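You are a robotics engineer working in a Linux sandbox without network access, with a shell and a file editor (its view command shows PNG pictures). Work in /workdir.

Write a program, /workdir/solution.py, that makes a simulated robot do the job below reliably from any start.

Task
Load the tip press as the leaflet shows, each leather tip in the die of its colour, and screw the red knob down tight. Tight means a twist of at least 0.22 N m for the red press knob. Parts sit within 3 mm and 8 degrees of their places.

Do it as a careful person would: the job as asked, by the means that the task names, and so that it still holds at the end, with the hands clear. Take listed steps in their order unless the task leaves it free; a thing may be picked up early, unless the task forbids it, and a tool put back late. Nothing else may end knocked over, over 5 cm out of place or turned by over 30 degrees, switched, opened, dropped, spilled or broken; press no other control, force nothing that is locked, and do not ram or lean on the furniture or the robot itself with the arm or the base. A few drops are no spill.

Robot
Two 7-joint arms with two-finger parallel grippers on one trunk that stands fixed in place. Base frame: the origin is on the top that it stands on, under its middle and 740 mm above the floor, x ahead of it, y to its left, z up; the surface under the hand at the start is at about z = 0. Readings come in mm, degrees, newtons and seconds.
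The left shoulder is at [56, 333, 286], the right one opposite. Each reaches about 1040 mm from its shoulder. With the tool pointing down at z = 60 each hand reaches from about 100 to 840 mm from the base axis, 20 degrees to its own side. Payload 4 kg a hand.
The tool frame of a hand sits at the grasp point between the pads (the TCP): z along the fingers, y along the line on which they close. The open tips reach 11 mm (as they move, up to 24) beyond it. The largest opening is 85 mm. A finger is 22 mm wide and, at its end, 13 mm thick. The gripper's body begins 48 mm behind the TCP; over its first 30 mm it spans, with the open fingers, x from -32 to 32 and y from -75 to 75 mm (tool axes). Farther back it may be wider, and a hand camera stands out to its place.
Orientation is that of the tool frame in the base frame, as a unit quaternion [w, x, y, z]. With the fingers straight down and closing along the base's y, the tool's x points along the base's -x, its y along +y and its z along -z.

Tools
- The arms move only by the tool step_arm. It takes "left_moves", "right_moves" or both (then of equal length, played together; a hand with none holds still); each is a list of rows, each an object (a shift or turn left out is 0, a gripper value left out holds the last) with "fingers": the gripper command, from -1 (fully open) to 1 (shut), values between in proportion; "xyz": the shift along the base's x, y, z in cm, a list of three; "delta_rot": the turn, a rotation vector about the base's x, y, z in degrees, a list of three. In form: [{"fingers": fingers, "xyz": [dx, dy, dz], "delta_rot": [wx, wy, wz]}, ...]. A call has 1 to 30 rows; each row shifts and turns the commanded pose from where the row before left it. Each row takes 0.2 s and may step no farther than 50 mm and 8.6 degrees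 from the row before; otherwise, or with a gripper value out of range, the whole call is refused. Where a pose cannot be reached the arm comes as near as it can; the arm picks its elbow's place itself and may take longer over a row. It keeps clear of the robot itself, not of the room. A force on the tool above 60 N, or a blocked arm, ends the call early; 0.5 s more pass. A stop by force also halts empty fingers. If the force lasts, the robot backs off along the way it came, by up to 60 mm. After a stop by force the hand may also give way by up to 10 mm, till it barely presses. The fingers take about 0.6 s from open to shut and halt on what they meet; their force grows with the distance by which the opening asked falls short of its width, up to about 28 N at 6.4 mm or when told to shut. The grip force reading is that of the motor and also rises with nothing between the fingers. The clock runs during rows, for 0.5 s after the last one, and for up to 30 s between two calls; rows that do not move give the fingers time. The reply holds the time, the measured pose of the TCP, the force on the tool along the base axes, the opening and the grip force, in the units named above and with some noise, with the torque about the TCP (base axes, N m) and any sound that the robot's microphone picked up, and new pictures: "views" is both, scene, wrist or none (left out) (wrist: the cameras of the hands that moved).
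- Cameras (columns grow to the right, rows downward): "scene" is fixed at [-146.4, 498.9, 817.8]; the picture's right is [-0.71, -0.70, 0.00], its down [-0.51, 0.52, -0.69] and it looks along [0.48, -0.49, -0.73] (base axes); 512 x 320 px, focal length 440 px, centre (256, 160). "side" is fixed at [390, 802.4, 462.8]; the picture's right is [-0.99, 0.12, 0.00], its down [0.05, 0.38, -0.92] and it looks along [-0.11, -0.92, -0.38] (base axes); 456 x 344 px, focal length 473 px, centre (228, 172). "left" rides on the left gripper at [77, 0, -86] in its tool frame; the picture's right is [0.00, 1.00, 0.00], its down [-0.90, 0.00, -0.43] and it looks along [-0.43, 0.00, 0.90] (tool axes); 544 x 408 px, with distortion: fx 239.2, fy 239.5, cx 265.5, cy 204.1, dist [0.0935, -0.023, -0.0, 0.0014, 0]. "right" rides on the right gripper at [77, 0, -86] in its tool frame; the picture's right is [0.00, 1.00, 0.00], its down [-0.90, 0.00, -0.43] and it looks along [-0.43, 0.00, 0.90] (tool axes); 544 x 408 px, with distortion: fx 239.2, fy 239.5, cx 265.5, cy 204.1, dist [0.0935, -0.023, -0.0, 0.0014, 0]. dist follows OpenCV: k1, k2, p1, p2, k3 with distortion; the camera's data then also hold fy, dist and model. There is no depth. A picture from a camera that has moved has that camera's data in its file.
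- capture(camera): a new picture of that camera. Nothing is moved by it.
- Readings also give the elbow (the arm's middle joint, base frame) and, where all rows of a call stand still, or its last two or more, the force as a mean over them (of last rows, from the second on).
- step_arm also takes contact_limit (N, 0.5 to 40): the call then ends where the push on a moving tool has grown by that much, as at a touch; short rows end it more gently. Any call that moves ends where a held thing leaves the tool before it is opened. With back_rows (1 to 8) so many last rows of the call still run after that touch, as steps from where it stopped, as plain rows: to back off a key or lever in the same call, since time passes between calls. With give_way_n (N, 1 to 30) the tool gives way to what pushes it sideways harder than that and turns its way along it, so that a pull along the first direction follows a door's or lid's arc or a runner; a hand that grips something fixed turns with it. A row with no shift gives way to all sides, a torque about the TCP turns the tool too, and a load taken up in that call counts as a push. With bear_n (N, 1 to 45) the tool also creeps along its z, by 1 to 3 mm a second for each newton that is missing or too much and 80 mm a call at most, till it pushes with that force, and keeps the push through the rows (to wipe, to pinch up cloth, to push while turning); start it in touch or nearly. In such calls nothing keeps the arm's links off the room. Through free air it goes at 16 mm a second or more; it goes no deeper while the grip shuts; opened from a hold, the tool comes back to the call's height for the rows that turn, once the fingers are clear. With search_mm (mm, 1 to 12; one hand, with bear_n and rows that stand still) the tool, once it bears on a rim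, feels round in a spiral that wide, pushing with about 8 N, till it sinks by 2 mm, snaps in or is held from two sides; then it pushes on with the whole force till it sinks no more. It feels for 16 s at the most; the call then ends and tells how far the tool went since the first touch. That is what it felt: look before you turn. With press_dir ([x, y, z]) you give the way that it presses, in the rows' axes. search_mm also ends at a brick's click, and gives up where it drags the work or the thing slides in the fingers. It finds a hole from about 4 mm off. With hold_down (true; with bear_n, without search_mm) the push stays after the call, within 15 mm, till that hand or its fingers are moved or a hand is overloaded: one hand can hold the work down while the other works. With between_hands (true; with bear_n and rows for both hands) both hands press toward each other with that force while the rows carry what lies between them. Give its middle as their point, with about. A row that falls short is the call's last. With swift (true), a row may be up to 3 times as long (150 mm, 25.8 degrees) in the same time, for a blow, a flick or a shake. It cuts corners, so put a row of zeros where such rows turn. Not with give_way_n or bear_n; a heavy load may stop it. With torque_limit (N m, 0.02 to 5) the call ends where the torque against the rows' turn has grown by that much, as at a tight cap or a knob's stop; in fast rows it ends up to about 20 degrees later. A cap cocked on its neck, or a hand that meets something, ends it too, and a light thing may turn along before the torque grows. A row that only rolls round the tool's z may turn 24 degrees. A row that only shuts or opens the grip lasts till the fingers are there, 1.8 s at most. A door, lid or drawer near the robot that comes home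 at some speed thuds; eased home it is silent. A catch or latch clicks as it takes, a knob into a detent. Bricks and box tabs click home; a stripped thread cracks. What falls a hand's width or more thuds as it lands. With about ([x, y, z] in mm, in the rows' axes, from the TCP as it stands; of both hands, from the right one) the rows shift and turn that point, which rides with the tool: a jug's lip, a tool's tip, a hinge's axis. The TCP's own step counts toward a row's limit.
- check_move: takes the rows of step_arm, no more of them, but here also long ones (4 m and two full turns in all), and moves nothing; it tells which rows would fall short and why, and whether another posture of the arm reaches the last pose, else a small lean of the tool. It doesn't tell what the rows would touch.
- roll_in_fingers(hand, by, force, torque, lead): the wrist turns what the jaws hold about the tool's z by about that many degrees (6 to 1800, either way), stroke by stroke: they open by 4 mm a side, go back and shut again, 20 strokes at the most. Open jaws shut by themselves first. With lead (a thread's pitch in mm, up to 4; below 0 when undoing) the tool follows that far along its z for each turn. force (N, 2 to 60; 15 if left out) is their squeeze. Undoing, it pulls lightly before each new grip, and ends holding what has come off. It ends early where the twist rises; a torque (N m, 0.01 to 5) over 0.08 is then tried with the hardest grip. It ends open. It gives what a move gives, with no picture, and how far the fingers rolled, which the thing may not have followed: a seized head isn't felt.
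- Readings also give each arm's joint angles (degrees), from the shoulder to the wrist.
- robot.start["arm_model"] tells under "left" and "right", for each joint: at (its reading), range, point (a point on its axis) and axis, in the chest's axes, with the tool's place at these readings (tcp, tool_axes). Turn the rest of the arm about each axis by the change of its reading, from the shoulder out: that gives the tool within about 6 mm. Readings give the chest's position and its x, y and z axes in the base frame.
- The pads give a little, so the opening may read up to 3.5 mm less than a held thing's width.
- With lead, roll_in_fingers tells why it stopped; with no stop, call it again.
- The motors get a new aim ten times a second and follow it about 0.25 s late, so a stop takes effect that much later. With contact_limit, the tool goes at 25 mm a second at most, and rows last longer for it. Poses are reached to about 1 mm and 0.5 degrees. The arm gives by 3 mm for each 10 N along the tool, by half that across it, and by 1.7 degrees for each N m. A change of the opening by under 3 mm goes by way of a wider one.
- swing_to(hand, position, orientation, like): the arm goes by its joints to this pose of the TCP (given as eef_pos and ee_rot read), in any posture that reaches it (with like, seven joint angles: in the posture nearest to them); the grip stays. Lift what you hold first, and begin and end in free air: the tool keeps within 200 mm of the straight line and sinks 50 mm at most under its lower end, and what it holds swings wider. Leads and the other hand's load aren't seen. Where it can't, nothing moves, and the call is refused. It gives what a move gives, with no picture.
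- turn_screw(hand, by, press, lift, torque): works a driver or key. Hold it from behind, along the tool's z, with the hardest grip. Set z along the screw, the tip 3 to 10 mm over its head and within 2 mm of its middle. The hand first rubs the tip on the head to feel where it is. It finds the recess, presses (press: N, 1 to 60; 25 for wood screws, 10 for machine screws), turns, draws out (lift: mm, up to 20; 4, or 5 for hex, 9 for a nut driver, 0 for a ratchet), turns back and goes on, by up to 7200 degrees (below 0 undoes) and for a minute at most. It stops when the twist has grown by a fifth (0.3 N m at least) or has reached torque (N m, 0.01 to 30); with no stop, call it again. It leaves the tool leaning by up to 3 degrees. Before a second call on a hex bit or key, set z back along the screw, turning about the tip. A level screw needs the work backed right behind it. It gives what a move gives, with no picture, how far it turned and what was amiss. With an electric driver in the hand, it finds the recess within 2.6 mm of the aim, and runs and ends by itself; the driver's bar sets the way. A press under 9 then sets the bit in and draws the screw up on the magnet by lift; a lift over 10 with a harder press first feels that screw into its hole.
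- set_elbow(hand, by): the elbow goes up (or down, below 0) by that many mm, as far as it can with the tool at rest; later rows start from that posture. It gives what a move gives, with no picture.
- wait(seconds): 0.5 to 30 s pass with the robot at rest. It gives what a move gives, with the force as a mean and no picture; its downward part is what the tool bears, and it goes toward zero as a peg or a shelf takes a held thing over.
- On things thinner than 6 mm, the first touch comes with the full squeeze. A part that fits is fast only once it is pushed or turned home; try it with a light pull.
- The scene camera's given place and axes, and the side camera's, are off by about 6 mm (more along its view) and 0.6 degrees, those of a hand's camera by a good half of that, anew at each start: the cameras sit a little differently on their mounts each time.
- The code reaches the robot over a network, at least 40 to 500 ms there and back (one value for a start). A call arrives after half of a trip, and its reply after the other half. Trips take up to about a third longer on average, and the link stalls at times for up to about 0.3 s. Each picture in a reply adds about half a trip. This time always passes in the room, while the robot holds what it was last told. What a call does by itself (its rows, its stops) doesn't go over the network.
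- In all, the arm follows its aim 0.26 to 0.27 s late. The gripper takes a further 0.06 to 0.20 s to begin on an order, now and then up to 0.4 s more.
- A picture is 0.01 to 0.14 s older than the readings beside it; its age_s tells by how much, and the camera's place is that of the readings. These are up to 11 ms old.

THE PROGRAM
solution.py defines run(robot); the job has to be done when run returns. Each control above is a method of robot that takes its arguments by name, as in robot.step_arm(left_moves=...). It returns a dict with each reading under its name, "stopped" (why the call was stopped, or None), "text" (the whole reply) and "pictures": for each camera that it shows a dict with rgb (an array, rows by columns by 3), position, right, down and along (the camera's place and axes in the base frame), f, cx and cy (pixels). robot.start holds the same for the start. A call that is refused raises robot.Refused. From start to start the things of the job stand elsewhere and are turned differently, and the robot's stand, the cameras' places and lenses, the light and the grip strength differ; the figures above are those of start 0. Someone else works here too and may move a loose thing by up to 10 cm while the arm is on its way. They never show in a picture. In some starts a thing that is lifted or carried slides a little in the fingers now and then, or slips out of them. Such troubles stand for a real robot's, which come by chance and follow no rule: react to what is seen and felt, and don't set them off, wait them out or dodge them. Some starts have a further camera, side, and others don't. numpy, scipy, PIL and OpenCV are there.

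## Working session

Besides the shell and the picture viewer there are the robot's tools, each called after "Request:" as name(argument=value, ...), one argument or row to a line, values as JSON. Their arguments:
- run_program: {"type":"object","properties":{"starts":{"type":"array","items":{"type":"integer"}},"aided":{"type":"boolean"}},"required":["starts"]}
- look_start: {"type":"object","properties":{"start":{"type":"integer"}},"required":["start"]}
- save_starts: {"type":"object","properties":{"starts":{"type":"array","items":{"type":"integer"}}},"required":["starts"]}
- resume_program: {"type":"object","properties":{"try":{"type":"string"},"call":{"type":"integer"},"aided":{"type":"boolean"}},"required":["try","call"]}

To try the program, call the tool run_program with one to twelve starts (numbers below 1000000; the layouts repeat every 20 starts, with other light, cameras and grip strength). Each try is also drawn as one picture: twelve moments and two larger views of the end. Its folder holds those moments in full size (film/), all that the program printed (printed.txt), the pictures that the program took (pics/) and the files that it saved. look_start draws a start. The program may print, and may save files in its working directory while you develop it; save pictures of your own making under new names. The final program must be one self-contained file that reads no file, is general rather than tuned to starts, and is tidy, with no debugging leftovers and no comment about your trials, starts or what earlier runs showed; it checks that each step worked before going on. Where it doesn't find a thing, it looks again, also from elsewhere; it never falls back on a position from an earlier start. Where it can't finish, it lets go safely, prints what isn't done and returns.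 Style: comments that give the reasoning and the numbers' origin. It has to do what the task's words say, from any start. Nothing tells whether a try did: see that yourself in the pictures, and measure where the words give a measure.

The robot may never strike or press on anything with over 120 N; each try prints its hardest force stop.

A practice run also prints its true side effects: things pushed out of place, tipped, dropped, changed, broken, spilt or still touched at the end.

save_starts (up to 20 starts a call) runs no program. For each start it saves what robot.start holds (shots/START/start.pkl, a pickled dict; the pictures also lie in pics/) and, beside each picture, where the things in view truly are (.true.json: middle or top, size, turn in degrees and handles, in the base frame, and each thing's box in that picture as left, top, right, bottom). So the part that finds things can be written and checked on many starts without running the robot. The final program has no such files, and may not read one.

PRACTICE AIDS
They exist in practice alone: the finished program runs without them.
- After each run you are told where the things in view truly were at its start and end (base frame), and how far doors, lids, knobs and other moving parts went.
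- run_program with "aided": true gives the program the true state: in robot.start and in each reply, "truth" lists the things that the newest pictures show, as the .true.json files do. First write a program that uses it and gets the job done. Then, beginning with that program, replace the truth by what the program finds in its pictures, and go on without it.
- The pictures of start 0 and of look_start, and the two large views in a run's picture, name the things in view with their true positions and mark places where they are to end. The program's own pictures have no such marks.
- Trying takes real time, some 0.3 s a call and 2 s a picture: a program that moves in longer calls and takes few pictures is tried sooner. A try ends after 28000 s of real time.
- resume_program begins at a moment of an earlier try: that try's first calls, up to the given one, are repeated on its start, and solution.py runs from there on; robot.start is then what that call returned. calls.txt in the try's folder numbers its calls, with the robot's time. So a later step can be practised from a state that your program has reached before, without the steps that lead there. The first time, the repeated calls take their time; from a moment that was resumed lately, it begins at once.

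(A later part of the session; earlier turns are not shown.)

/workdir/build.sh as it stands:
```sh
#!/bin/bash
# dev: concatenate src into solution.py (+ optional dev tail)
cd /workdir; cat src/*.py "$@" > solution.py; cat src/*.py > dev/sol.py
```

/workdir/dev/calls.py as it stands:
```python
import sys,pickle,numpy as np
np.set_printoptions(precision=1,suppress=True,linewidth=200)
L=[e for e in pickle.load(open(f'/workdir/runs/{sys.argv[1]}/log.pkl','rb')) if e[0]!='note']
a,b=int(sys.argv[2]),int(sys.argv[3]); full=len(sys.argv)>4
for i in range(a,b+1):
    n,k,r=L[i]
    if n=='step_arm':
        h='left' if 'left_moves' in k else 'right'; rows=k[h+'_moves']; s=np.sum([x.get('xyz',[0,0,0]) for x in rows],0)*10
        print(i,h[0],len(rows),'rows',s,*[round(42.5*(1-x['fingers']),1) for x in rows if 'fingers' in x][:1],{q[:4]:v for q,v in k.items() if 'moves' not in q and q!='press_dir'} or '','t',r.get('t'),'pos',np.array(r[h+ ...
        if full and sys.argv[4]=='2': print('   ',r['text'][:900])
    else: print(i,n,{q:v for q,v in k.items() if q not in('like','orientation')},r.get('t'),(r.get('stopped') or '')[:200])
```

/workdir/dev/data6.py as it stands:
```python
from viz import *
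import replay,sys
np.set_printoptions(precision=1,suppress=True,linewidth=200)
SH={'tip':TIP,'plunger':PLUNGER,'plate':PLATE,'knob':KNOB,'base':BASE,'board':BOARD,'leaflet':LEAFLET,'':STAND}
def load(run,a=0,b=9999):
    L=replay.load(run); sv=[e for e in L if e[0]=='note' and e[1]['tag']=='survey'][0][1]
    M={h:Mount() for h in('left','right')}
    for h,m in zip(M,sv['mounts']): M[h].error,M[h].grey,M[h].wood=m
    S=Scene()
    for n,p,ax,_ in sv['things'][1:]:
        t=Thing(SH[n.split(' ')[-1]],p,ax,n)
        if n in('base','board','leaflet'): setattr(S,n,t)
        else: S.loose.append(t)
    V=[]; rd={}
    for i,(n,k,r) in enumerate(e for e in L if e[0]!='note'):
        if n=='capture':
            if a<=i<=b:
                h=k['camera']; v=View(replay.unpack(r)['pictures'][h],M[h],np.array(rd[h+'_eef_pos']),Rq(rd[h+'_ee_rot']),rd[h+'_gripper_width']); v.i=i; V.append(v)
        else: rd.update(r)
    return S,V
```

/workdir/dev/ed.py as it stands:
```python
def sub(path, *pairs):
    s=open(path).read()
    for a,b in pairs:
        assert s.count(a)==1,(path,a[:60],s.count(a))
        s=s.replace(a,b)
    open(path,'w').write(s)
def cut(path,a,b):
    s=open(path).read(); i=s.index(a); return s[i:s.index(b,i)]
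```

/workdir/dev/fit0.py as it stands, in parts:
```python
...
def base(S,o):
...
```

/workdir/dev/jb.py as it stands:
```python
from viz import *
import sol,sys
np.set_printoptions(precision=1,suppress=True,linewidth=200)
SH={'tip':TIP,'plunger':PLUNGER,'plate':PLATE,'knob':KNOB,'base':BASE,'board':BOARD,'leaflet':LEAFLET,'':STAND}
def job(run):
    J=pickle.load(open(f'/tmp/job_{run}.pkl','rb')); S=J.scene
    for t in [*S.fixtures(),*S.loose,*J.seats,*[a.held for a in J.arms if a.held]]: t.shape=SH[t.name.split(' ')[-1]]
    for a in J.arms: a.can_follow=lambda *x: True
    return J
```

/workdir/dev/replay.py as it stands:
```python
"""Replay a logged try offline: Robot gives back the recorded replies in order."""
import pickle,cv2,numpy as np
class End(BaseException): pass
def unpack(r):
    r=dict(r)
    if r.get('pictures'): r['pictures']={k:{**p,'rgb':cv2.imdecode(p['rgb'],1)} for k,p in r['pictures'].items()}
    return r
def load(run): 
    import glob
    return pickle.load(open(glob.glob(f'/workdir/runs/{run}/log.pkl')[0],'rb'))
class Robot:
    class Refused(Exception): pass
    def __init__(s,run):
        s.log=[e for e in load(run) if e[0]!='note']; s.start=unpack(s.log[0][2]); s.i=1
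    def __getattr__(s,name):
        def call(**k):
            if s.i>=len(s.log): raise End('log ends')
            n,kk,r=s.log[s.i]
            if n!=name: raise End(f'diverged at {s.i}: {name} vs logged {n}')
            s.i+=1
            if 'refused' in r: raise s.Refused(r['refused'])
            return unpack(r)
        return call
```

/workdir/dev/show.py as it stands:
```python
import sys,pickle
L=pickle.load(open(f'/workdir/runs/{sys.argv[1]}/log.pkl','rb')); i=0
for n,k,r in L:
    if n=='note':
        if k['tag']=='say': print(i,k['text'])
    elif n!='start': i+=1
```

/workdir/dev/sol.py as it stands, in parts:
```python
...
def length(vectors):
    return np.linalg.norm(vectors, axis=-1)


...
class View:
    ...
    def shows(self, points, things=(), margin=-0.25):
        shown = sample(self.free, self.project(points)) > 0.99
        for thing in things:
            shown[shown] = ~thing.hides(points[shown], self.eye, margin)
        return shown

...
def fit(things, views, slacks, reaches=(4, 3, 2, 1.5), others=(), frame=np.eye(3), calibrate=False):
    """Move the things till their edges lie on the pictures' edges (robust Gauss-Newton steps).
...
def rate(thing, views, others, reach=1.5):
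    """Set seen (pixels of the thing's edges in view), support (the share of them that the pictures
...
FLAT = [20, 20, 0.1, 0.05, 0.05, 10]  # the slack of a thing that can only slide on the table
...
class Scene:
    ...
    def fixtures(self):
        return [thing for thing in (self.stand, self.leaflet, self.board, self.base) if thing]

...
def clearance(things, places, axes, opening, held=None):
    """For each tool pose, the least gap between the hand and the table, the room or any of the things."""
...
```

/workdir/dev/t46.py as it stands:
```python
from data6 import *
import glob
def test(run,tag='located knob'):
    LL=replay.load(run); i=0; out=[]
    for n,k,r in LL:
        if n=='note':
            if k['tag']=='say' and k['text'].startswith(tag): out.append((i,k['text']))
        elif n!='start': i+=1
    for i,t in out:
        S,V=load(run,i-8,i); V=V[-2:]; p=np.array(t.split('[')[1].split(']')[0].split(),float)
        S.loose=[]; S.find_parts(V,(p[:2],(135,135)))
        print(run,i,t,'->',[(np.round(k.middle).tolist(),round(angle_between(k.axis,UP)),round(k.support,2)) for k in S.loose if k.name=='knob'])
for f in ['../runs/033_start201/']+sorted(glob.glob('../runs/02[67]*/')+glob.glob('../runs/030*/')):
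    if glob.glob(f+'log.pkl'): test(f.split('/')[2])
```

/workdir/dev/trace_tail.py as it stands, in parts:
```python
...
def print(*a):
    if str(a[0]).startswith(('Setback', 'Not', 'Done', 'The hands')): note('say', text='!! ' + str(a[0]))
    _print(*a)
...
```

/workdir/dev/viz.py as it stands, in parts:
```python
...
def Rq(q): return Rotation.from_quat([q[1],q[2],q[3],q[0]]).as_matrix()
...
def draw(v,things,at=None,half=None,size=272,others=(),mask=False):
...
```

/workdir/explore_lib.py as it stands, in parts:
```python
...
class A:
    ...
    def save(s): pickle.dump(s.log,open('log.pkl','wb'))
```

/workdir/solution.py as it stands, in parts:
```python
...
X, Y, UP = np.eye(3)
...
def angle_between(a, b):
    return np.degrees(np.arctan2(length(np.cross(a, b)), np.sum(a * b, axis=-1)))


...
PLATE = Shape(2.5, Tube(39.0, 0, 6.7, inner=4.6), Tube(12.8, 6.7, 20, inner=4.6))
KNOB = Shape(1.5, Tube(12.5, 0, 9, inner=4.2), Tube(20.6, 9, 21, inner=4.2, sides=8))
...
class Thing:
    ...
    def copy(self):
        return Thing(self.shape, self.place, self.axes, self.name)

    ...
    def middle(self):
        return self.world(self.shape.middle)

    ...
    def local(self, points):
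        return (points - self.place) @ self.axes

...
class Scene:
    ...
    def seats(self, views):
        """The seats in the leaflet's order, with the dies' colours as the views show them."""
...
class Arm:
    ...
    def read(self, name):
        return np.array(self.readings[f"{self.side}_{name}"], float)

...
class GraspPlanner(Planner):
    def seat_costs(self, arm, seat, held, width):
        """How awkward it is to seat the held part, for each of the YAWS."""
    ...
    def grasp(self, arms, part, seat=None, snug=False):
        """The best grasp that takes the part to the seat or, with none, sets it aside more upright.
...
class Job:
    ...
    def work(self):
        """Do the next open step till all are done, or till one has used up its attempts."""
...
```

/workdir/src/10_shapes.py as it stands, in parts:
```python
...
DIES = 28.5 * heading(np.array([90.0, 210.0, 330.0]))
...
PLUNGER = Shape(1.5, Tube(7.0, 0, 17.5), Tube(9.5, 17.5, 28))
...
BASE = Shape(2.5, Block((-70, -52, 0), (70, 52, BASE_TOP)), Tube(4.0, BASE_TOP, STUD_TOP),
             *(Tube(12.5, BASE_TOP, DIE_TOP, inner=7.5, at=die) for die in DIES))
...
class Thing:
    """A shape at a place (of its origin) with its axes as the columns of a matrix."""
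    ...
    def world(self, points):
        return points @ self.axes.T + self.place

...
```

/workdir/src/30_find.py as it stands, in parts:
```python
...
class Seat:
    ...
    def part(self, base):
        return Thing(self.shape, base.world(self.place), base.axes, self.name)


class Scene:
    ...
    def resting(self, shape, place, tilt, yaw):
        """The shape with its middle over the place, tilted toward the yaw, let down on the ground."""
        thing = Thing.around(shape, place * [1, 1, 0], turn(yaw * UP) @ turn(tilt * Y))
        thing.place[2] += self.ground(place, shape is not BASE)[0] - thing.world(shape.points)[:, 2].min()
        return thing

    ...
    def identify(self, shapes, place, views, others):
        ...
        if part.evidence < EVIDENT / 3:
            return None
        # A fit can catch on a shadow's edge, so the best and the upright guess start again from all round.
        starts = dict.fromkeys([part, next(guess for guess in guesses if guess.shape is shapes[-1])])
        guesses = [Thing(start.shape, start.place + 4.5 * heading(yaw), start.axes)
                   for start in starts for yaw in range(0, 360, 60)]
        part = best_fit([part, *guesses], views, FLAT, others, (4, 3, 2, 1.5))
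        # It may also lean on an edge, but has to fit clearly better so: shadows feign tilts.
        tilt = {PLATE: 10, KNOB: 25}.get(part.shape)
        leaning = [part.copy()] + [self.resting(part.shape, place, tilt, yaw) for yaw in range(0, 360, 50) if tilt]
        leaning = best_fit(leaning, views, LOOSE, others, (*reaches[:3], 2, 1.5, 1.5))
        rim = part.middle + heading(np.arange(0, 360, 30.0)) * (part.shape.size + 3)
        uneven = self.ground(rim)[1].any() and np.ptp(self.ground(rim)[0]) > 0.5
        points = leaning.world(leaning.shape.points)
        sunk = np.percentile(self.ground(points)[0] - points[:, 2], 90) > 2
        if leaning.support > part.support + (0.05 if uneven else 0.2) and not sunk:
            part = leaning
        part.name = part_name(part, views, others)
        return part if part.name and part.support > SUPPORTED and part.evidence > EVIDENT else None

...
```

View /workdir/pics/a.png

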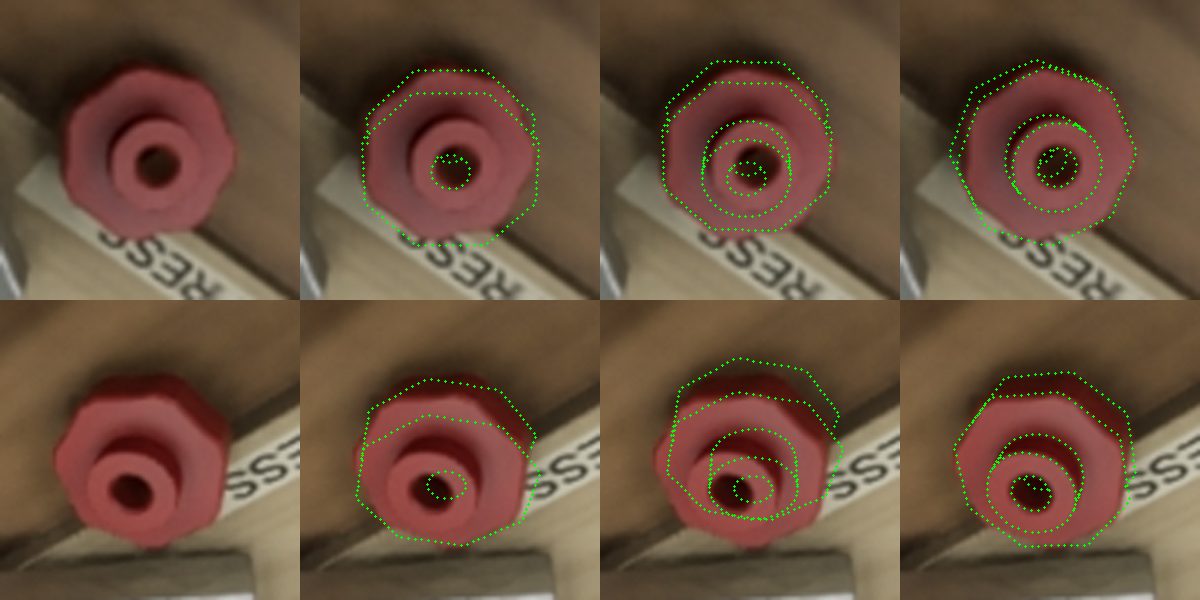

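```bash
cd /workdir; PYTHONPATH=$PYTHONPATH:dev python3 - <<'E'
from ed import *
sub('src/30_find.py',("""        tilt = {PLATE: 10, KNOB: 25}.get(part.shape)
        leaning = [part.copy()] + [self.resting(part.shape, place, tilt, yaw) for yaw in range(0, 360, 50) if tilt]
""","""        leaning = [part.copy()] + [self.resting(part.shape, place, tilt, yaw) for yaw in range(0, 360, 50)
                                   for tilt in {PLATE: (10, 160), KNOB: (25, 160)}.get(part.shape, ())]
"""))
E
./build.sh; cp dev/good_030.py solution.py; cd dev; sed -i 's/def test(run,tag=.located knob.):/def test(run,tag=("located knob","located plate")):/; s/if k.name==.knob.\])/if k.name==t.split()[1]])/; s/round(k.support,2)/float(round(k.support,2))/' t46.py; python3 t46.py | cut -c1-150
```

```text
033_start201 1231 located plate [ 421.2 -305.3   10.2] tilt 0 0.55 -> [([421.0, -305.0, 10.0], 0, 0.54)]
033_start201 1281 located knob [ 236.4 -259.6   19.4] tilt 0 0.74 -> [([236.0, -260.0, 19.0], 0, 0.74)]
033_start201 1367 located knob [210.9  31.1  10.5] tilt 0 0.46 -> [([210.0, 29.0, 15.0], 161, 0.64)]
033_start201 1740 located knob [269.2 -62.   85.5] tilt 90 0.45 -> []
026_start120 363 located plate [ 338.6 -270.    14.8] tilt 6 0.67 -> [([339.0, -270.0, 15.0], 6, 0.67)]
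026_start120 416 located knob [ 244.8 -202.    19.2] tilt 0 0.66 -> [([245.0, -202.0, 19.0], 0, 0.67)]
026_start121 427 located plate [ 421.6 -306.1   10.1] tilt 0 0.52 -> [([422.0, -306.0, 10.0], 0, 0.52)]
026_start121 476 located knob [ 237.7 -257.3   19.4] tilt 0 0.75 -> [([237.0, -257.0, 18.0], 1, 0.78)]
026_start122 530 located plate [ 222.2 -279.5   16.8] tilt 10 0.64 -> [([222.0, -280.0, 17.0], 10, 0.64)]
026_start122 585 located plate [ 245.2 -239.7   19.2] tilt 2 0.65 -> [([245.0, -240.0, 19.0], 2, 0.65)]
026_start122 644 located knob [135.9   2.2  10.4] tilt 0 0.72 -> [([136.0, 2.0, 10.0], 0, 0.72)]
026_start123 370 located plate [103.3 -61.   10.1] tilt 0 0.58 -> [([103.0, -61.0, 10.0], 0, 0.58)]
026_start123 415 located knob [181.3 126.   18.7] tilt 3 0.73 -> [([181.0, 126.0, 19.0], 3, 0.73)]
026_start124 365 located plate [ 329.5 -231.9   19. ] tilt 2 0.65 -> [([330.0, -232.0, 19.0], 2, 0.65)]
026_start124 412 located knob [ 153.6 -108.5   10.4] tilt 0 0.71 -> [([154.0, -108.0, 10.0], 0, 0.71)]
026_start125 433 located plate [  82.2 -221.8   10.1] tilt 0 0.54 -> [([82.0, -222.0, 10.0], 0, 0.54)]
026_start125 492 located knob [74.8 99.7 10.3] tilt 0 0.6 -> [([75.0, 100.0, 10.0], 0, 0.6)]
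026_start127 364 located plate [ 278.9 -100.3   18.8] tilt 0 0.57 -> [([279.0, -100.0, 19.0], 0, 0.57)]
026_start127 414 located knob [ 129.2 -129.4   10.4] tilt 0 0.69 -> [([129.0, -129.0, 10.0], 0, 0.69)]
026_start128 464 located plate [ 318.9 -336.5    9.9] tilt 0 0.59 -> [([319.0, -337.0, 10.0], 0, 0.59)]
026_start128 514 located knob [ 184.7 -311.7   10.4] tilt 0 0.68 -> [([184.0, -312.0, 10.0], 0, 0.7)]
026_start130 390 located plate [ 339.9 -283.1   15.2] tilt 7 0.64 -> [([340.0, -283.0, 15.0], 7, 0.64)]
026_start130 437 located knob [ 426.1 -176.6   12.5] tilt 25 0.73 -> [([426.0, -177.0, 13.0], 25, 0.76)]
026_start131 498 located plate [ 270.5 -130.1   19.5] tilt 1 0.68 -> [([271.0, -130.0, 20.0], 1, 0.68)]
026_start131 530 located plate [ 276.8 -126.2   19. ] tilt 0 0.64 -> [([277.0, -126.0, 19.0], 0, 0.64)]
026_start131 577 located knob [153.2 138.7  10.4] tilt 0 0.62 -> [([153.0, 139.0, 10.0], 0, 0.62)]
026_start132 355 located plate [ 394.  -211.5   19.4] tilt 0 0.58 -> [([394.0, -211.0, 19.0], 0, 0.58)]
026_start132 403 located knob [306.2 100.9  19.7] tilt 0 0.65 -> [([306.0, 101.0, 20.0], 0, 0.67)]
026_start139 544 located plate [ 322.9 -197.3   19.1] tilt 2 0.62 -> [([323.0, -197.0, 19.0], 2, 0.62)]
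026_start139 589 located knob [ 91.7 -99.1  10.4] tilt 0 0.73 -> [([92.0, -99.0, 10.0], 0, 0.72)]
027_start133 482 located plate [139.6 -77.8  10.2] tilt 0 0.62 -> [([140.0, -78.0, 10.0], 0, 0.62)]
027_start133 533 located knob [ 114.4 -185.8   10.4] tilt 0 0.68 -> [([114.0, -186.0, 10.0], 0, 0.68)]
027_start134 417 located plate [ 325.5 -211.9   18.9] tilt 0 0.63 -> [([325.0, -212.0, 19.0], 0, 0.63)]
027_start134 461 located knob [ 223.  -200.1   19. ] tilt 0 0.7 -> [([223.0, -200.0, 19.0], 0, 0.7)]
027_start135 355 located plate [140.9 -89.7  10.2] tilt 0 0.67 -> [([141.0, -90.0, 10.0], 0, 0.67)]
027_start135 407 located knob [ 233.4 -308.2   10.4] tilt 0 0.72 -> [([233.0, -308.0, 10.0], 0, 0.71)]
027_start136 356 located plate [ 109.7 -119.    10. ] tilt 0 0.6 -> [([110.0, -119.0, 10.0], 0, 0.6)]
027_start136 407 located knob [88.6 97.3 10.3] tilt 0 0.63 -> [([89.0, 97.0, 10.0], 0, 0.63)]
027_start138 419 located plate [ 385.1 -128.8   17.2] tilt 8 0.59 -> [([385.0, -129.0, 17.0], 8, 0.59)]
027_start138 450 located plate [ 378.5 -132.2   15.6] tilt 8 0.67 -> [([378.0, -132.0, 16.0], 7, 0.67)]
027_start138 499 located knob [169.9  46.4  10.4] tilt 0 0.72 -> [([170.0, 46.0, 10.0], 0, 0.72)]
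027_start140 361 located plate [ 337.7 -269.5   14.3] tilt 5 0.66 -> [([338.0, -270.0, 14.0], 5, 0.66)]
027_start140 407 located knob [ 245.5 -199.4   19.2] tilt 0 0.67 -> [([245.0, -199.0, 19.0], 0, 0.68)]
027_start141 400 located plate [ 421.6 -304.8   10.1] tilt 0 0.51 -> [([422.0, -305.0, 10.0], 0, 0.51)]
027_start141 449 located knob [ 237.3 -255.2   18.9] tilt 0 0.71 -> [([237.0, -255.0, 19.0], 0, 0.7)]
027_start142 490 located plate [ 221.9 -280.    17.3] tilt 10 0.69 -> [([222.0, -280.0, 17.0], 10, 0.69)]
027_start142 540 located knob [136.    3.3  10.4] tilt 0 0.73 -> [([136.0, 3.0, 10.0], 0, 0.73)]
027_start146 641 located plate [ 109.8 -243.7   10.1] tilt 0 0.55 -> [([110.0, -244.0, 10.0], 0, 0.55)]
027_start146 689 located knob [234.9 156.1  18.9] tilt 0 0.66 -> [([235.0, 156.0, 19.0], 0, 0.67)]
027_start150 397 located plate [ 339.2 -283.    16. ] tilt 7 0.6 -> [([339.0, -283.0, 16.0], 7, 0.6)]
027_start150 476 located knob [ 425.8 -177.5   14. ] tilt 27 0.81 -> [([426.0, -176.0, 13.0], 26, 0.8)]
027_start159 418 located plate [ 323.5 -196.8   19. ] tilt 2 0.68 -> [([324.0, -197.0, 19.0], 2, 0.68)]
027_start159 480 located knob [ 91.5 -99.4  10.3] tilt 0 0.65 -> [([91.0, -99.0, 10.0], 0, 0.66)]
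```

```bash
cd /workdir/dev; python3 show.py 033_start203 | head -40 | cut -c1-200
```

```text
73 survey base [262.9 -10.   50.9] 0.69 ['plate', 'blue tip', 'black tip', 'plunger', 'knob', 'plunger', 'brown tip', 'plunger', 'brown tip']
84 located brown tip [ 203.6 -243.9    4. ] tilt 0 0.74
100 picked left held [ 0.4  0.  27.4] lam 0 w 14.0 sup 0.86
103   held shift [ 0.4 -1.   0. ] turn [ 0. -0.  0.] 0.68
103   base shift [ 1.2  0.1 -0.2] 0.03 0.68
104 SABOTAGE brown tip gap over brown tip [ -1.3 -20.6  34.8]
106 !! Setback: sabotage.
125 located brown tip [241.4  -8.7  28.2] tilt 0 0.83
125 !! Setback: no hand can grip the brown tip at [241.  -9.  28.].
132 located brown tip [241.1  -8.8  28.3] tilt 0 0.82
136   base shift [-1.4 -0.  -0.2] -0.01 0.7
142 raked brown tip [ -1.2 -21.6  20.2]
156 located brown tip [216.4  -7.5  28.1] tilt 0 0.77
166 picked right held [ 0.2  0.  28.1] lam 0 w 14.0 sup 0.77
167   held shift [0.1 0.3 0. ] turn [-0. -0.  0.] 0.5
174 set aside brown tip [ 300.  -149.8   12.3] lean 0.0 tilt 0
181 located brown tip [ 300.1 -149.5   12.7] tilt 0 0.83
191 picked right held [ 0.5  0.  27.9] lam 0 w 13.8 sup 0.87
192   held shift [-0.1  0.8  0. ] turn [ 0.  0. -0.] 0.62
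198 set aside brown tip [ 300.7 -149.7   12.6] lean 0.0 tilt 0
205 located brown tip [ 299.5 -150.3   12.7] tilt 0 0.84
218 picked right held [ 0.   0.  28.3] lam 0 w 13.9 sup 0.77
219   held shift [-0.2 -1.3  0. ] turn [-0.   0.1  0. ] 0.69
225 set aside brown tip [ 300.  -149.7   12.4] lean 0.0 tilt 1
232 located brown tip [ 300.  -150.1   12.7] tilt 0 0.82
242 picked right held [ 0.2  0.  28. ] lam 0 w 14.0 sup 0.88
243   held shift [ 0.4 -0.7  0. ] turn [ 0.  0. -0.] 0.61
249 set aside brown tip [ 299.8 -149.8   12.6] lean 0.0 tilt 0
256 located brown tip [ 300.8 -150.3   12.7] tilt 0 0.85
266 picked right held [ 0.1  0.  28.1] lam 0 w 14.1 sup 0.79
267   held shift [-0.   0.5  0. ] turn [ 0.  0. -0.] 0.53
273 set aside brown tip [ 299.7 -149.    12.6] lean 0.0 tilt 0
280 located brown tip [ 299.3 -149.    12.7] tilt 0 0.8
290 picked right held [ 0.4  0.  27.7] lam 0 w 13.5 sup 0.87
291   held shift [ 0.5 -0.6  0. ] turn [ 0. -0.  0.] 0.58
297 set aside brown tip [ 299.6 -149.4   12.6] lean 0.0 tilt 0
304 located brown tip [ 301.  -150.    12.7] tilt 0 0.85
314 picked right held [-0.4  0.  27.5] lam 0 w 13.9 sup 0.79
315   held shift [-0.1 -0.4  0. ] turn [ 0.  0. -0.] 0.58
321 set aside brown tip [ 300.3 -149.9   13. ] lean 0.0 tilt 0Exception ignored on flushing sys.stdout:
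BrokenPipeError: [Errno 32] Broken pipe
```

```bash
cd /workdir/dev; cat > rpc.py <<'E'
"""replay RUN with its own solution up to call N; pickles the job"""
import sys,pickle,types,replay
run,N=sys.argv[1],int(sys.argv[2])
src=open(f'/workdir/runs/{run}/solution.py').read()
class Stop(BaseException): pass
m=types.ModuleType('sol'); sys.modules['sol']=m; exec(compile(src,'solution','exec'),m.__dict__); m.VERBOSE=0; m._print=lambda *a:None
R=replay.Robot(run); R.log=R.log[:N+1]; J=m.Job(R)
try: J.work()
except replay.End as e: print(e)
for a in J.arms: a.robot=None; a.readings.pop('pictures',None)
pickle.dump(J,open(f'/tmp/job_{run}.pkl','wb')); print('call',R.i)
E
time python3 rpc.py 033_start203 181; python3 - <<'E'
from jb import *
J=job('033_start203'); S=J.scene
for p in S.loose: print(p.name,p.middle,S.base.local(p.middle),round(angle_between(p.axis,UP)),round(p.support,2))
part=[p for p in S.loose if p.name=='brown tip' and p.middle[1]<-100][0]; seat=J.seats[0]; print(seat.name,seat.mouth)
g=J.planner.grasp(J.arms,part,seat); print('seat grasp',g and g.cost); a=J.planner.grasp(J.arms,part); print('aside',a.cost)
for arm in J.arms: print(J.planner.seat_costs(arm,seat,a.held,14))
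print([(f[0].side,f[1]) for f in J.planner.failed])
E
```

```text
log ends
call 182
brown tip [ 300.1 -149.5   12.7] [139.5  37.5   4.2] 0 0.83
plunger [351.1 -68.4  22.7] [58.3 88.5 14.4] 0 0.5
plunger [316.5 -30.3  34.3] [20.2 53.9 26.1] 71 0.56
plunger [126.5  71.   14.1] [ -81.  -136.2    6.2] 0 0.74
black tip [300.1  99.2  13. ] [-109.3   37.3    5.1] 0 0.66
plunger [299.5 -19.2  52.2] [ 9.2 36.9 44.1] 1 0.77
plate [102.9 -61.4  10.1] [  51.4 -159.7    1.9] 0 0.61
blue tip [300.3 224.6   4.1] [-234.7   37.5   -3.4] 0 0.73
knob [179.8 123.9  19.3] [-133.9  -82.9   11.6] 0 0.61
plunger [397.5 195.9  14.1] [-206.   134.7    6.5] 0 0.62
plunger [175.8  97.6   8.9] [-107.6  -86.9    1.1] 82 0.52
brown tip [ 0.  28.5 29. ]
seat grasp None
aside 2.5109102805258563
[inf inf inf inf inf inf inf inf inf inf inf inf inf inf inf inf inf inf inf inf inf inf inf inf]
[inf inf inf inf inf inf inf inf inf inf inf inf inf inf inf inf inf inf inf inf inf inf inf inf]
[('left', array([242.3,  -9.3, 100.6])), ('right', array([ 379.8, -559.2,  340. ])), ('left', array([379. , 559.9, 339.8])), ('right', array([222.2, -15.4,  95.1]))]
real	1m55.159s
user	1m56.643s
sys	0m0.557s
```

```bash
cd /workdir/dev; python3 - <<'E'
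from jb import *
import data6
J=job('033_start203'); S=J.scene
_,V=data6.load('033_start203',100,181); print([v.i for v in V])
p=np.array([300,-15,40.]); U=[v for v in V if v.shows(p[None])[0]][-8:]
ph=[q for q in S.loose if length(q.middle-p)<40]
for v in U:
    for q in ph: c=q.copy(); rate(c,[v],S.fixtures()); print(v.i,q.middle,round(c.seen),round(c.support,2))
save([draw(v,ph,p,55,size=320,others=[S.base]) for v in U],4)
E
```

```text
[103, 116, 119, 122, 125, 129, 132, 136, 146, 149, 152, 156, 160, 167, 178, 181]
136 [316.5 -30.3  34.3] 242 0.05
136 [299.5 -19.2  52.2] 223 0.2
146 [316.5 -30.3  34.3] 137 0.07
146 [299.5 -19.2  52.2] 128 0.15
149 [316.5 -30.3  34.3] 124 0.32
149 [299.5 -19.2  52.2] 152 0.24
152 [316.5 -30.3  34.3] 95 0.16
152 [299.5 -19.2  52.2] 99 0.22
156 [316.5 -30.3  34.3] 300 0.1
156 [299.5 -19.2  52.2] 290 0.77
160 [316.5 -30.3  34.3] 282 0.04
160 [299.5 -19.2  52.2] 194 0.14
167 [316.5 -30.3  34.3] 286 0.04
167 [299.5 -19.2  52.2] 196 0.17
178 [316.5 -30.3  34.3] 183 0.56
178 [299.5 -19.2  52.2] 204 0.38
```

View /workdir/pics/a.png

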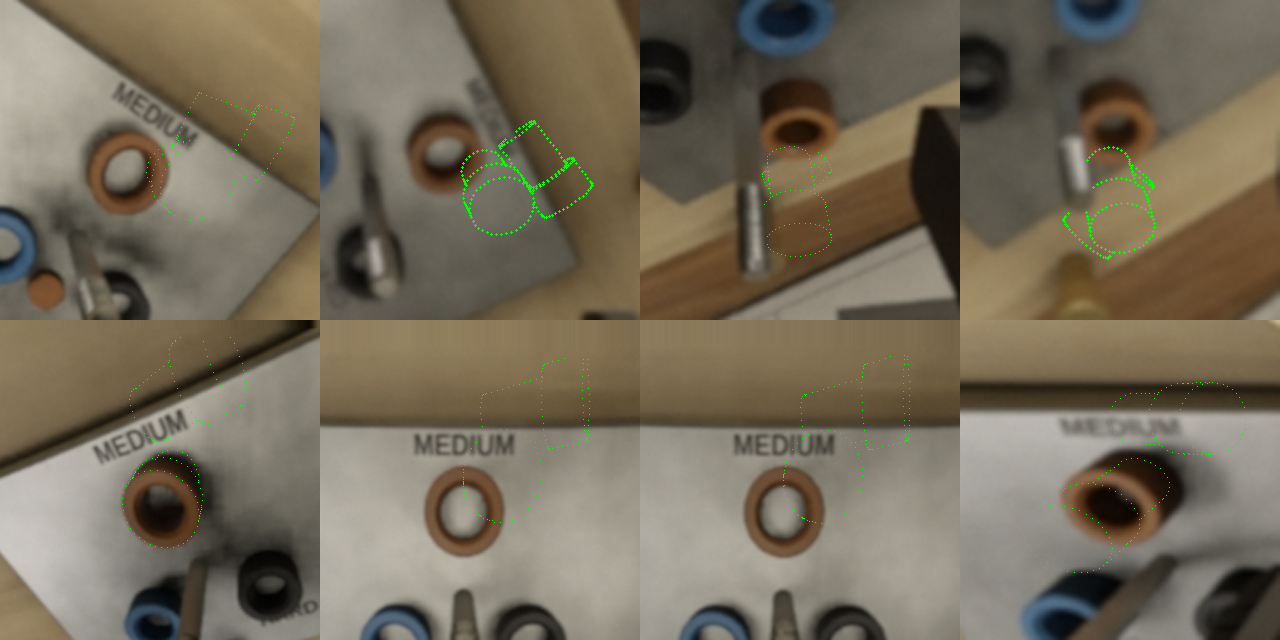

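```bash
cd /workdir/dev; python3 show.py 033_start213 | grep -v "feel\|shift" | head -70 | cut -c1-170; echo; python3 show.py 033_start209 | grep -v "feel\|shift" | cut -c1-170 | grep -A8 SABOT | head -70
```

```text
72 survey base [364.1   0.3  51.1] 0.71 ['plate', 'knob', 'blue tip', 'plunger', 'plunger', 'black tip', 'brown tip', 'plunger']
78 located brown tip [161.6 208.2   4. ] tilt 0 0.82
93 picked right held [ 0.1  0.  27.7] lam 0 w 13.6 sup 0.7
97 SABOTAGE brown tip gap over brown tip [-12.3   6.2  35. ]
99 !! Setback: sabotage.
117 located brown tip [374.9  -8.5  28.4] tilt 0 0.8
117 !! Setback: no hand can grip the brown tip at [375.  -8.  28.].
124 located brown tip [374.8  -8.5  28.4] tilt 0 0.82
135 raked brown tip [-13.2   7.1  20.1]
202 clear_mouth brown tip False
224 clear_mouth blue tip False
249 clear_mouth black tip False
253 seated brown tip False t 572.6
448 !! Setback: no brown tip can be found that a hand could take.
461 located brown tip [377.4 -10.9  27.7] tilt 0 0.76
461 !! Setback: no hand can grip the brown tip at [377. -11.  28.].
468 located brown tip [377.8 -10.6  27.7] tilt 0 0.75
483 raked brown tip [-15.6   8.5  20.1]
496 located brown tip [400.3 -29.8  27.6] tilt 0 0.74
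507 picked right held [ 0.1  0.  28.3] lam 0 w 13.5 sup 0.84
538 seated brown tip True t 1287.0
548 located blue tip [334.6 233.8   3.9] tilt 0 0.78
559 picked left held [-0.2  0.  28. ] lam 0 w 13.8 sup 0.86
563 SABOTAGE blue tip gap over blue tip [16.2  8.6 34.4]
565 !! Setback: sabotage.
582 located blue tip [341.3  -4.   27.4] tilt 0 0.84
582 !! Setback: no hand can grip the blue tip at [341.  -4.  27.].
588 located blue tip [341.   -4.4  27.5] tilt 0 0.77
603 raked blue tip [23.1  8.7 20. ]
617 located blue tip [318.3 -11.4  27.5] tilt 0 0.82
628 picked right held [ 7.   0.  27.7] lam 0 w 13.4 sup 0.88
654 seated blue tip True t 1585.5
660 located black tip [212.1  74.4   4. ] tilt 0 0.78
674 picked right held [ 0.5  0.  28.2] lam 0 w 14.2 sup 0.79
701 seated black tip True t 1687.4
713 located plunger [263.  -71.4  23. ] tilt 0 0.76
726 picked right held [-0.3  0.  40.7] lam 0 w 18.9 sup 0.77
756 seated plunger True t 1781.8
762 located plunger [146.3  51.3  13.9] tilt 0 0.52
772 picked right held [ 0.   0.  40.8] lam 0 w 18.7 sup 0.53
776 SABOTAGE plunger gap over plunger [  1.2 -13.8  73. ]
778 !! Setback: sabotage.
790 seated plunger True t 1849.5
797 seated plunger False t 1863.6
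803 seated plunger False t 1873.5
815 located plunger [380.9  35.2  32.5] tilt 82 0.71
831 picked right held [-15.9   0.   39.7] lam 45 w 18.6 sup 0.82
840 set aside plunger [180.3  60.6  13.1] lean 45.0 tilt 0
851 located plunger [250.4 269.1  13.9] tilt 0 0.59
866 picked right held [ 0.6  0.  40.5] lam 0 w 18.6 sup 0.53
894 seated plunger True t 2067.8
900 located plunger [182.1  59.   13.9] tilt 0 0.62
911 picked right held [-0.5  0.  40.5] lam 0 w 18.9 sup 0.58
915 SABOTAGE plunger gap over plunger [-14.7   7.3  74.4]
917 !! Setback: sabotage.
929 seated plunger True t 2138.2
936 seated plunger True t 2152.3
942 seated plunger False t 2162.0
955 located plunger [376.6  -7.9  37.8] tilt 0 0.67
955 !! Setback: no hand can grip the plunger at [377.  -8.  38.].
961 located plunger [376.8  -8.5  37.8] tilt 0 0.76
977 raked plunger [-13.2   7.   30.1]
993 located plunger [386.2 -10.8  32.6] tilt 82 0.61
1010 !! Setback: the right hand was stopped: stopped in row 6 (right hand): the held thing left the tool; the commanded pose is now the measured one.
1022 seated plunger False t 2428.7
1022 !! Setback: the plunger is not in its seat.
1028 seated plunger False t 2438.9
1028 !! Setback: the plunger is not in its seat.
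1042 seated plunger False t 2471.1
1062 located plunger [377.4 -29.2  32.7] tilt 82 0.84

97 SABOTAGE brown tip gap over brown tip [-17.7  11.3  34.9]
99 !! Setback: sabotage.
117 located brown tip [321.5 -22.7  28. ] tilt 0 0.87
117 !! Setback: no hand can grip the brown tip at [321. -23.  28.].
124 located brown tip [321.2 -22.6  28. ] tilt 0 0.88
137 raked brown tip [-18.5  10.9  20. ]
150 located brown tip [335.    1.4  28. ] tilt 0 0.87
163 picked right held [ 0.1  0.  27.5] lam 0 w 13.7 sup 0.93
187 seated brown tip True t 437.1
--
207 SABOTAGE blue tip gap over blue tip [  0.3 -20.7  34. ]
209 !! Setback: sabotage.
224 located blue tip [289.5 -41.6  27.6] tilt 0 0.87
224 !! Setback: no hand can grip the blue tip at [290. -42.  28.].
235 located blue tip [290.9 -40.4  27.6] tilt 0 0.8
246 raked blue tip [  0.6 -20.3  20.1]
260 located blue tip [262.8 -38.7  27.5] tilt 0 0.81
270 picked left held [ 6.7  0.  28.1] lam 0 w 13.5 sup 0.82
302 seated blue tip True t 718.7
--
410 SABOTAGE plunger gap over plunger [18.3  7.7 72.1]
412 !! Setback: sabotage.
421 seated plunger True t 946.0
432 seated plunger False t 973.9
441 seated plunger False t 1001.0
456 located plunger [317.1 -59.5  37.3] tilt 0 0.74
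474 picked left held [-6.3  0.  40.7] lam 0 w 19.0 sup 0.7
510 seated plunger True t 1164.3
557 seated plunger False t 1290.0
--
649 SABOTAGE plunger gap over plunger [19.1 14.5 74.9]
651 !! Setback: sabotage.
660 seated plunger True t 1514.6
666 seated plunger True t 1524.7
672 seated plunger False t 1534.9
686 located plunger [324.  -61.8  37.7] tilt 0 0.73
704 picked left held [-6.8  0.  40.6] lam 0 w 18.7 sup 0.75
734 seated plunger True t 1677.7
744 located plate [ 318.8 -190.9   18.5] tilt 0 0.57
--
810 SABOTAGE knob plate over knob [-4.2 11.5 97.6]
812 !! Setback: sabotage.
821 seated plate True t 1873.7
827 seated knob False t 1884.7
844 located knob [439.6 -57.2  10.5] tilt 180 0.53
861 picked left held [-2.1  0.   8.9] lam 150 w 39.6 sup 0.48
870 set aside knob [361.5 209.3  20.1] lean 45.0 tilt 105
883 located knob [376.7 238.7  10.4] tilt 0 0.73
896 picked left held [ 0.7  0.  30.6] lam 0 w 38.6 sup 0.66
```

```bash
cd /workdir/dev; python3 calls.py 033_start213 1003 1011 | cut -c1-200; python3 - <<'E'
from data6 import *
S,V=load('033_start213',985,1030); print([v.i for v in V])
LL=replay.load('033_start213'); i=0; base=None
for n,k,r in LL:
    if n=='note':
        if k['tag']=='seated' and i<1000: base=k['base']
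    elif n!='start': i+=1
S.base=Thing(BASE,base[1],base[2]); fit([S.base],[v for v in V if v.i<1005],[FLAT],(8,5,3,2,1.5)); print(S.base.place,S.base.support)
L=[e for e in LL if e[0]!='note']
pl=[Thing(PLUNGER,S.base.world(d+24*UP),S.base.axes) for d in DIES[:2]]
for i in range(1004,1011):
    r=L[i][2]
    if 'right_eef_pos' in r:
        p,a=np.array(r['right_eef_pos']),Rq(r['right_ee_rot'])
        print(i,p,[(w,[round(float(clearance([t],p[None],a[None],w)[0]),1) for t in(S.base,*pl)]) for w in(42,28)])
p=np.array([386,-11,35.]); save([draw(v,[],p,55,size=320) for v in V if v.shows(p[None])[0]][:8],4)
E
```

```text
1003 r 7 rows [ -0.8   0.5 -22.9] {'cont': 4.0} t 2392.2 pos [363.  -40.7  62.1] F [ 0.  -0.8 -0.1] w 41.5 J [ 37  38  -3 105  -6  42  48] 
1004 r 3 rows [-0.2 -0.1 -3.6] {'cont': 4.0} t 2393.5 pos [363.3 -40.7  58.7] F [0.2 0.  0.5] w 41.5 J [ 37  38  -3 105  -6  43  48] 
1005 r 4 rows [-0.5 -0.1 -3.2] {'cont': 4.0} t 2394.9 pos [362.5 -41.   56.1] F [0.5 1.1 0. ] w 41.5 J [ 37  38  -3 106  -6  41  48] 
1006 r 2 rows [ 0.3  0.2 -0.6] {'cont': 4.0} t 2396.0 pos [362.6 -40.1  55.3] F [ 0.1  0.1 -0.4] w 41.5 J [ 38  38  -3 105  -6  42  47] 
1007 r 2 rows [ 0.2 -0.7  0.2] {'cont': 4.0} t 2397.0 pos [362.4 -41.5  55. ] F [-0.6 -0.1 -0.5] w 41.5 J [ 37  38  -3 106  -6  41  48] 
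1008 r 2 rows [0.4 0.7 0.5] {'cont': 4.0} t 2398.1 pos [363.7 -40.2  56. ] F [-0.4 -0.3 -0.7] w 41.5 J [ 37  39  -3 105  -6  43  47] 
1009 r 1 rows [0 0 0] 0.0  t 2399.3 pos [360.8 -39.9  56.7] F [-4.6  1.6  2.2] w 24.7 J [ 38  38  -3 105  -6  42  47] 
1010 r 6 rows [ 2.  -0.9 43.8]  t 2400.9 pos [364.7 -42.1  92.9] F [0.5 0.3 0.4] w 0.3 J [ 37  34  -3 104  -6  47  46]  the held thing left the tool;
1011 r 5 rows [ 0.  0. 30.] {'cont': 15} t 2403.0 pos [364.8 -42.3 123. ] F [-1.2 -0.7  0.2] w 0.3 J [ 37  31  -3 102  -5  52  46] 
[987, 990, 993, 1001, 1019, 1022, 1025, 1028]
[363.2   0.6   8. ] 0.5803963841908358
1004 [363.3 -40.7  58.7] [(42, [5.4, 4.7, 30.0]), (28, [0.4, -1.6, 29.6])]
1005 [362.5 -41.   56.1] [(42, [5.2, 5.2, 29.6]), (28, [-1.5, -1.4, 29.1])]
1006 [362.6 -40.1  55.3] [(42, [4.8, 5.1, 28.5]), (28, [-1.6, -1.6, 28.0])]
1007 [362.4 -41.5  55. ] [(42, [4.4, 5.3, 28.5]), (28, [-1.3, -1.3, 27.9])]
1008 [363.7 -40.2  56. ] [(42, [4.1, 3.9, 28.9]), (28, [-2.3, -2.8, 28.3])]
1009 [360.8 -39.9  56.7] [(42, [5.9, 6.8, 28.9]), (28, [0.4, 0.2, 28.4])]
1010 [364.7 -42.1  92.9] [(42, [30.0, 15.1, 30.0]), (28, [27.5, 11.5, 30.0])]
```

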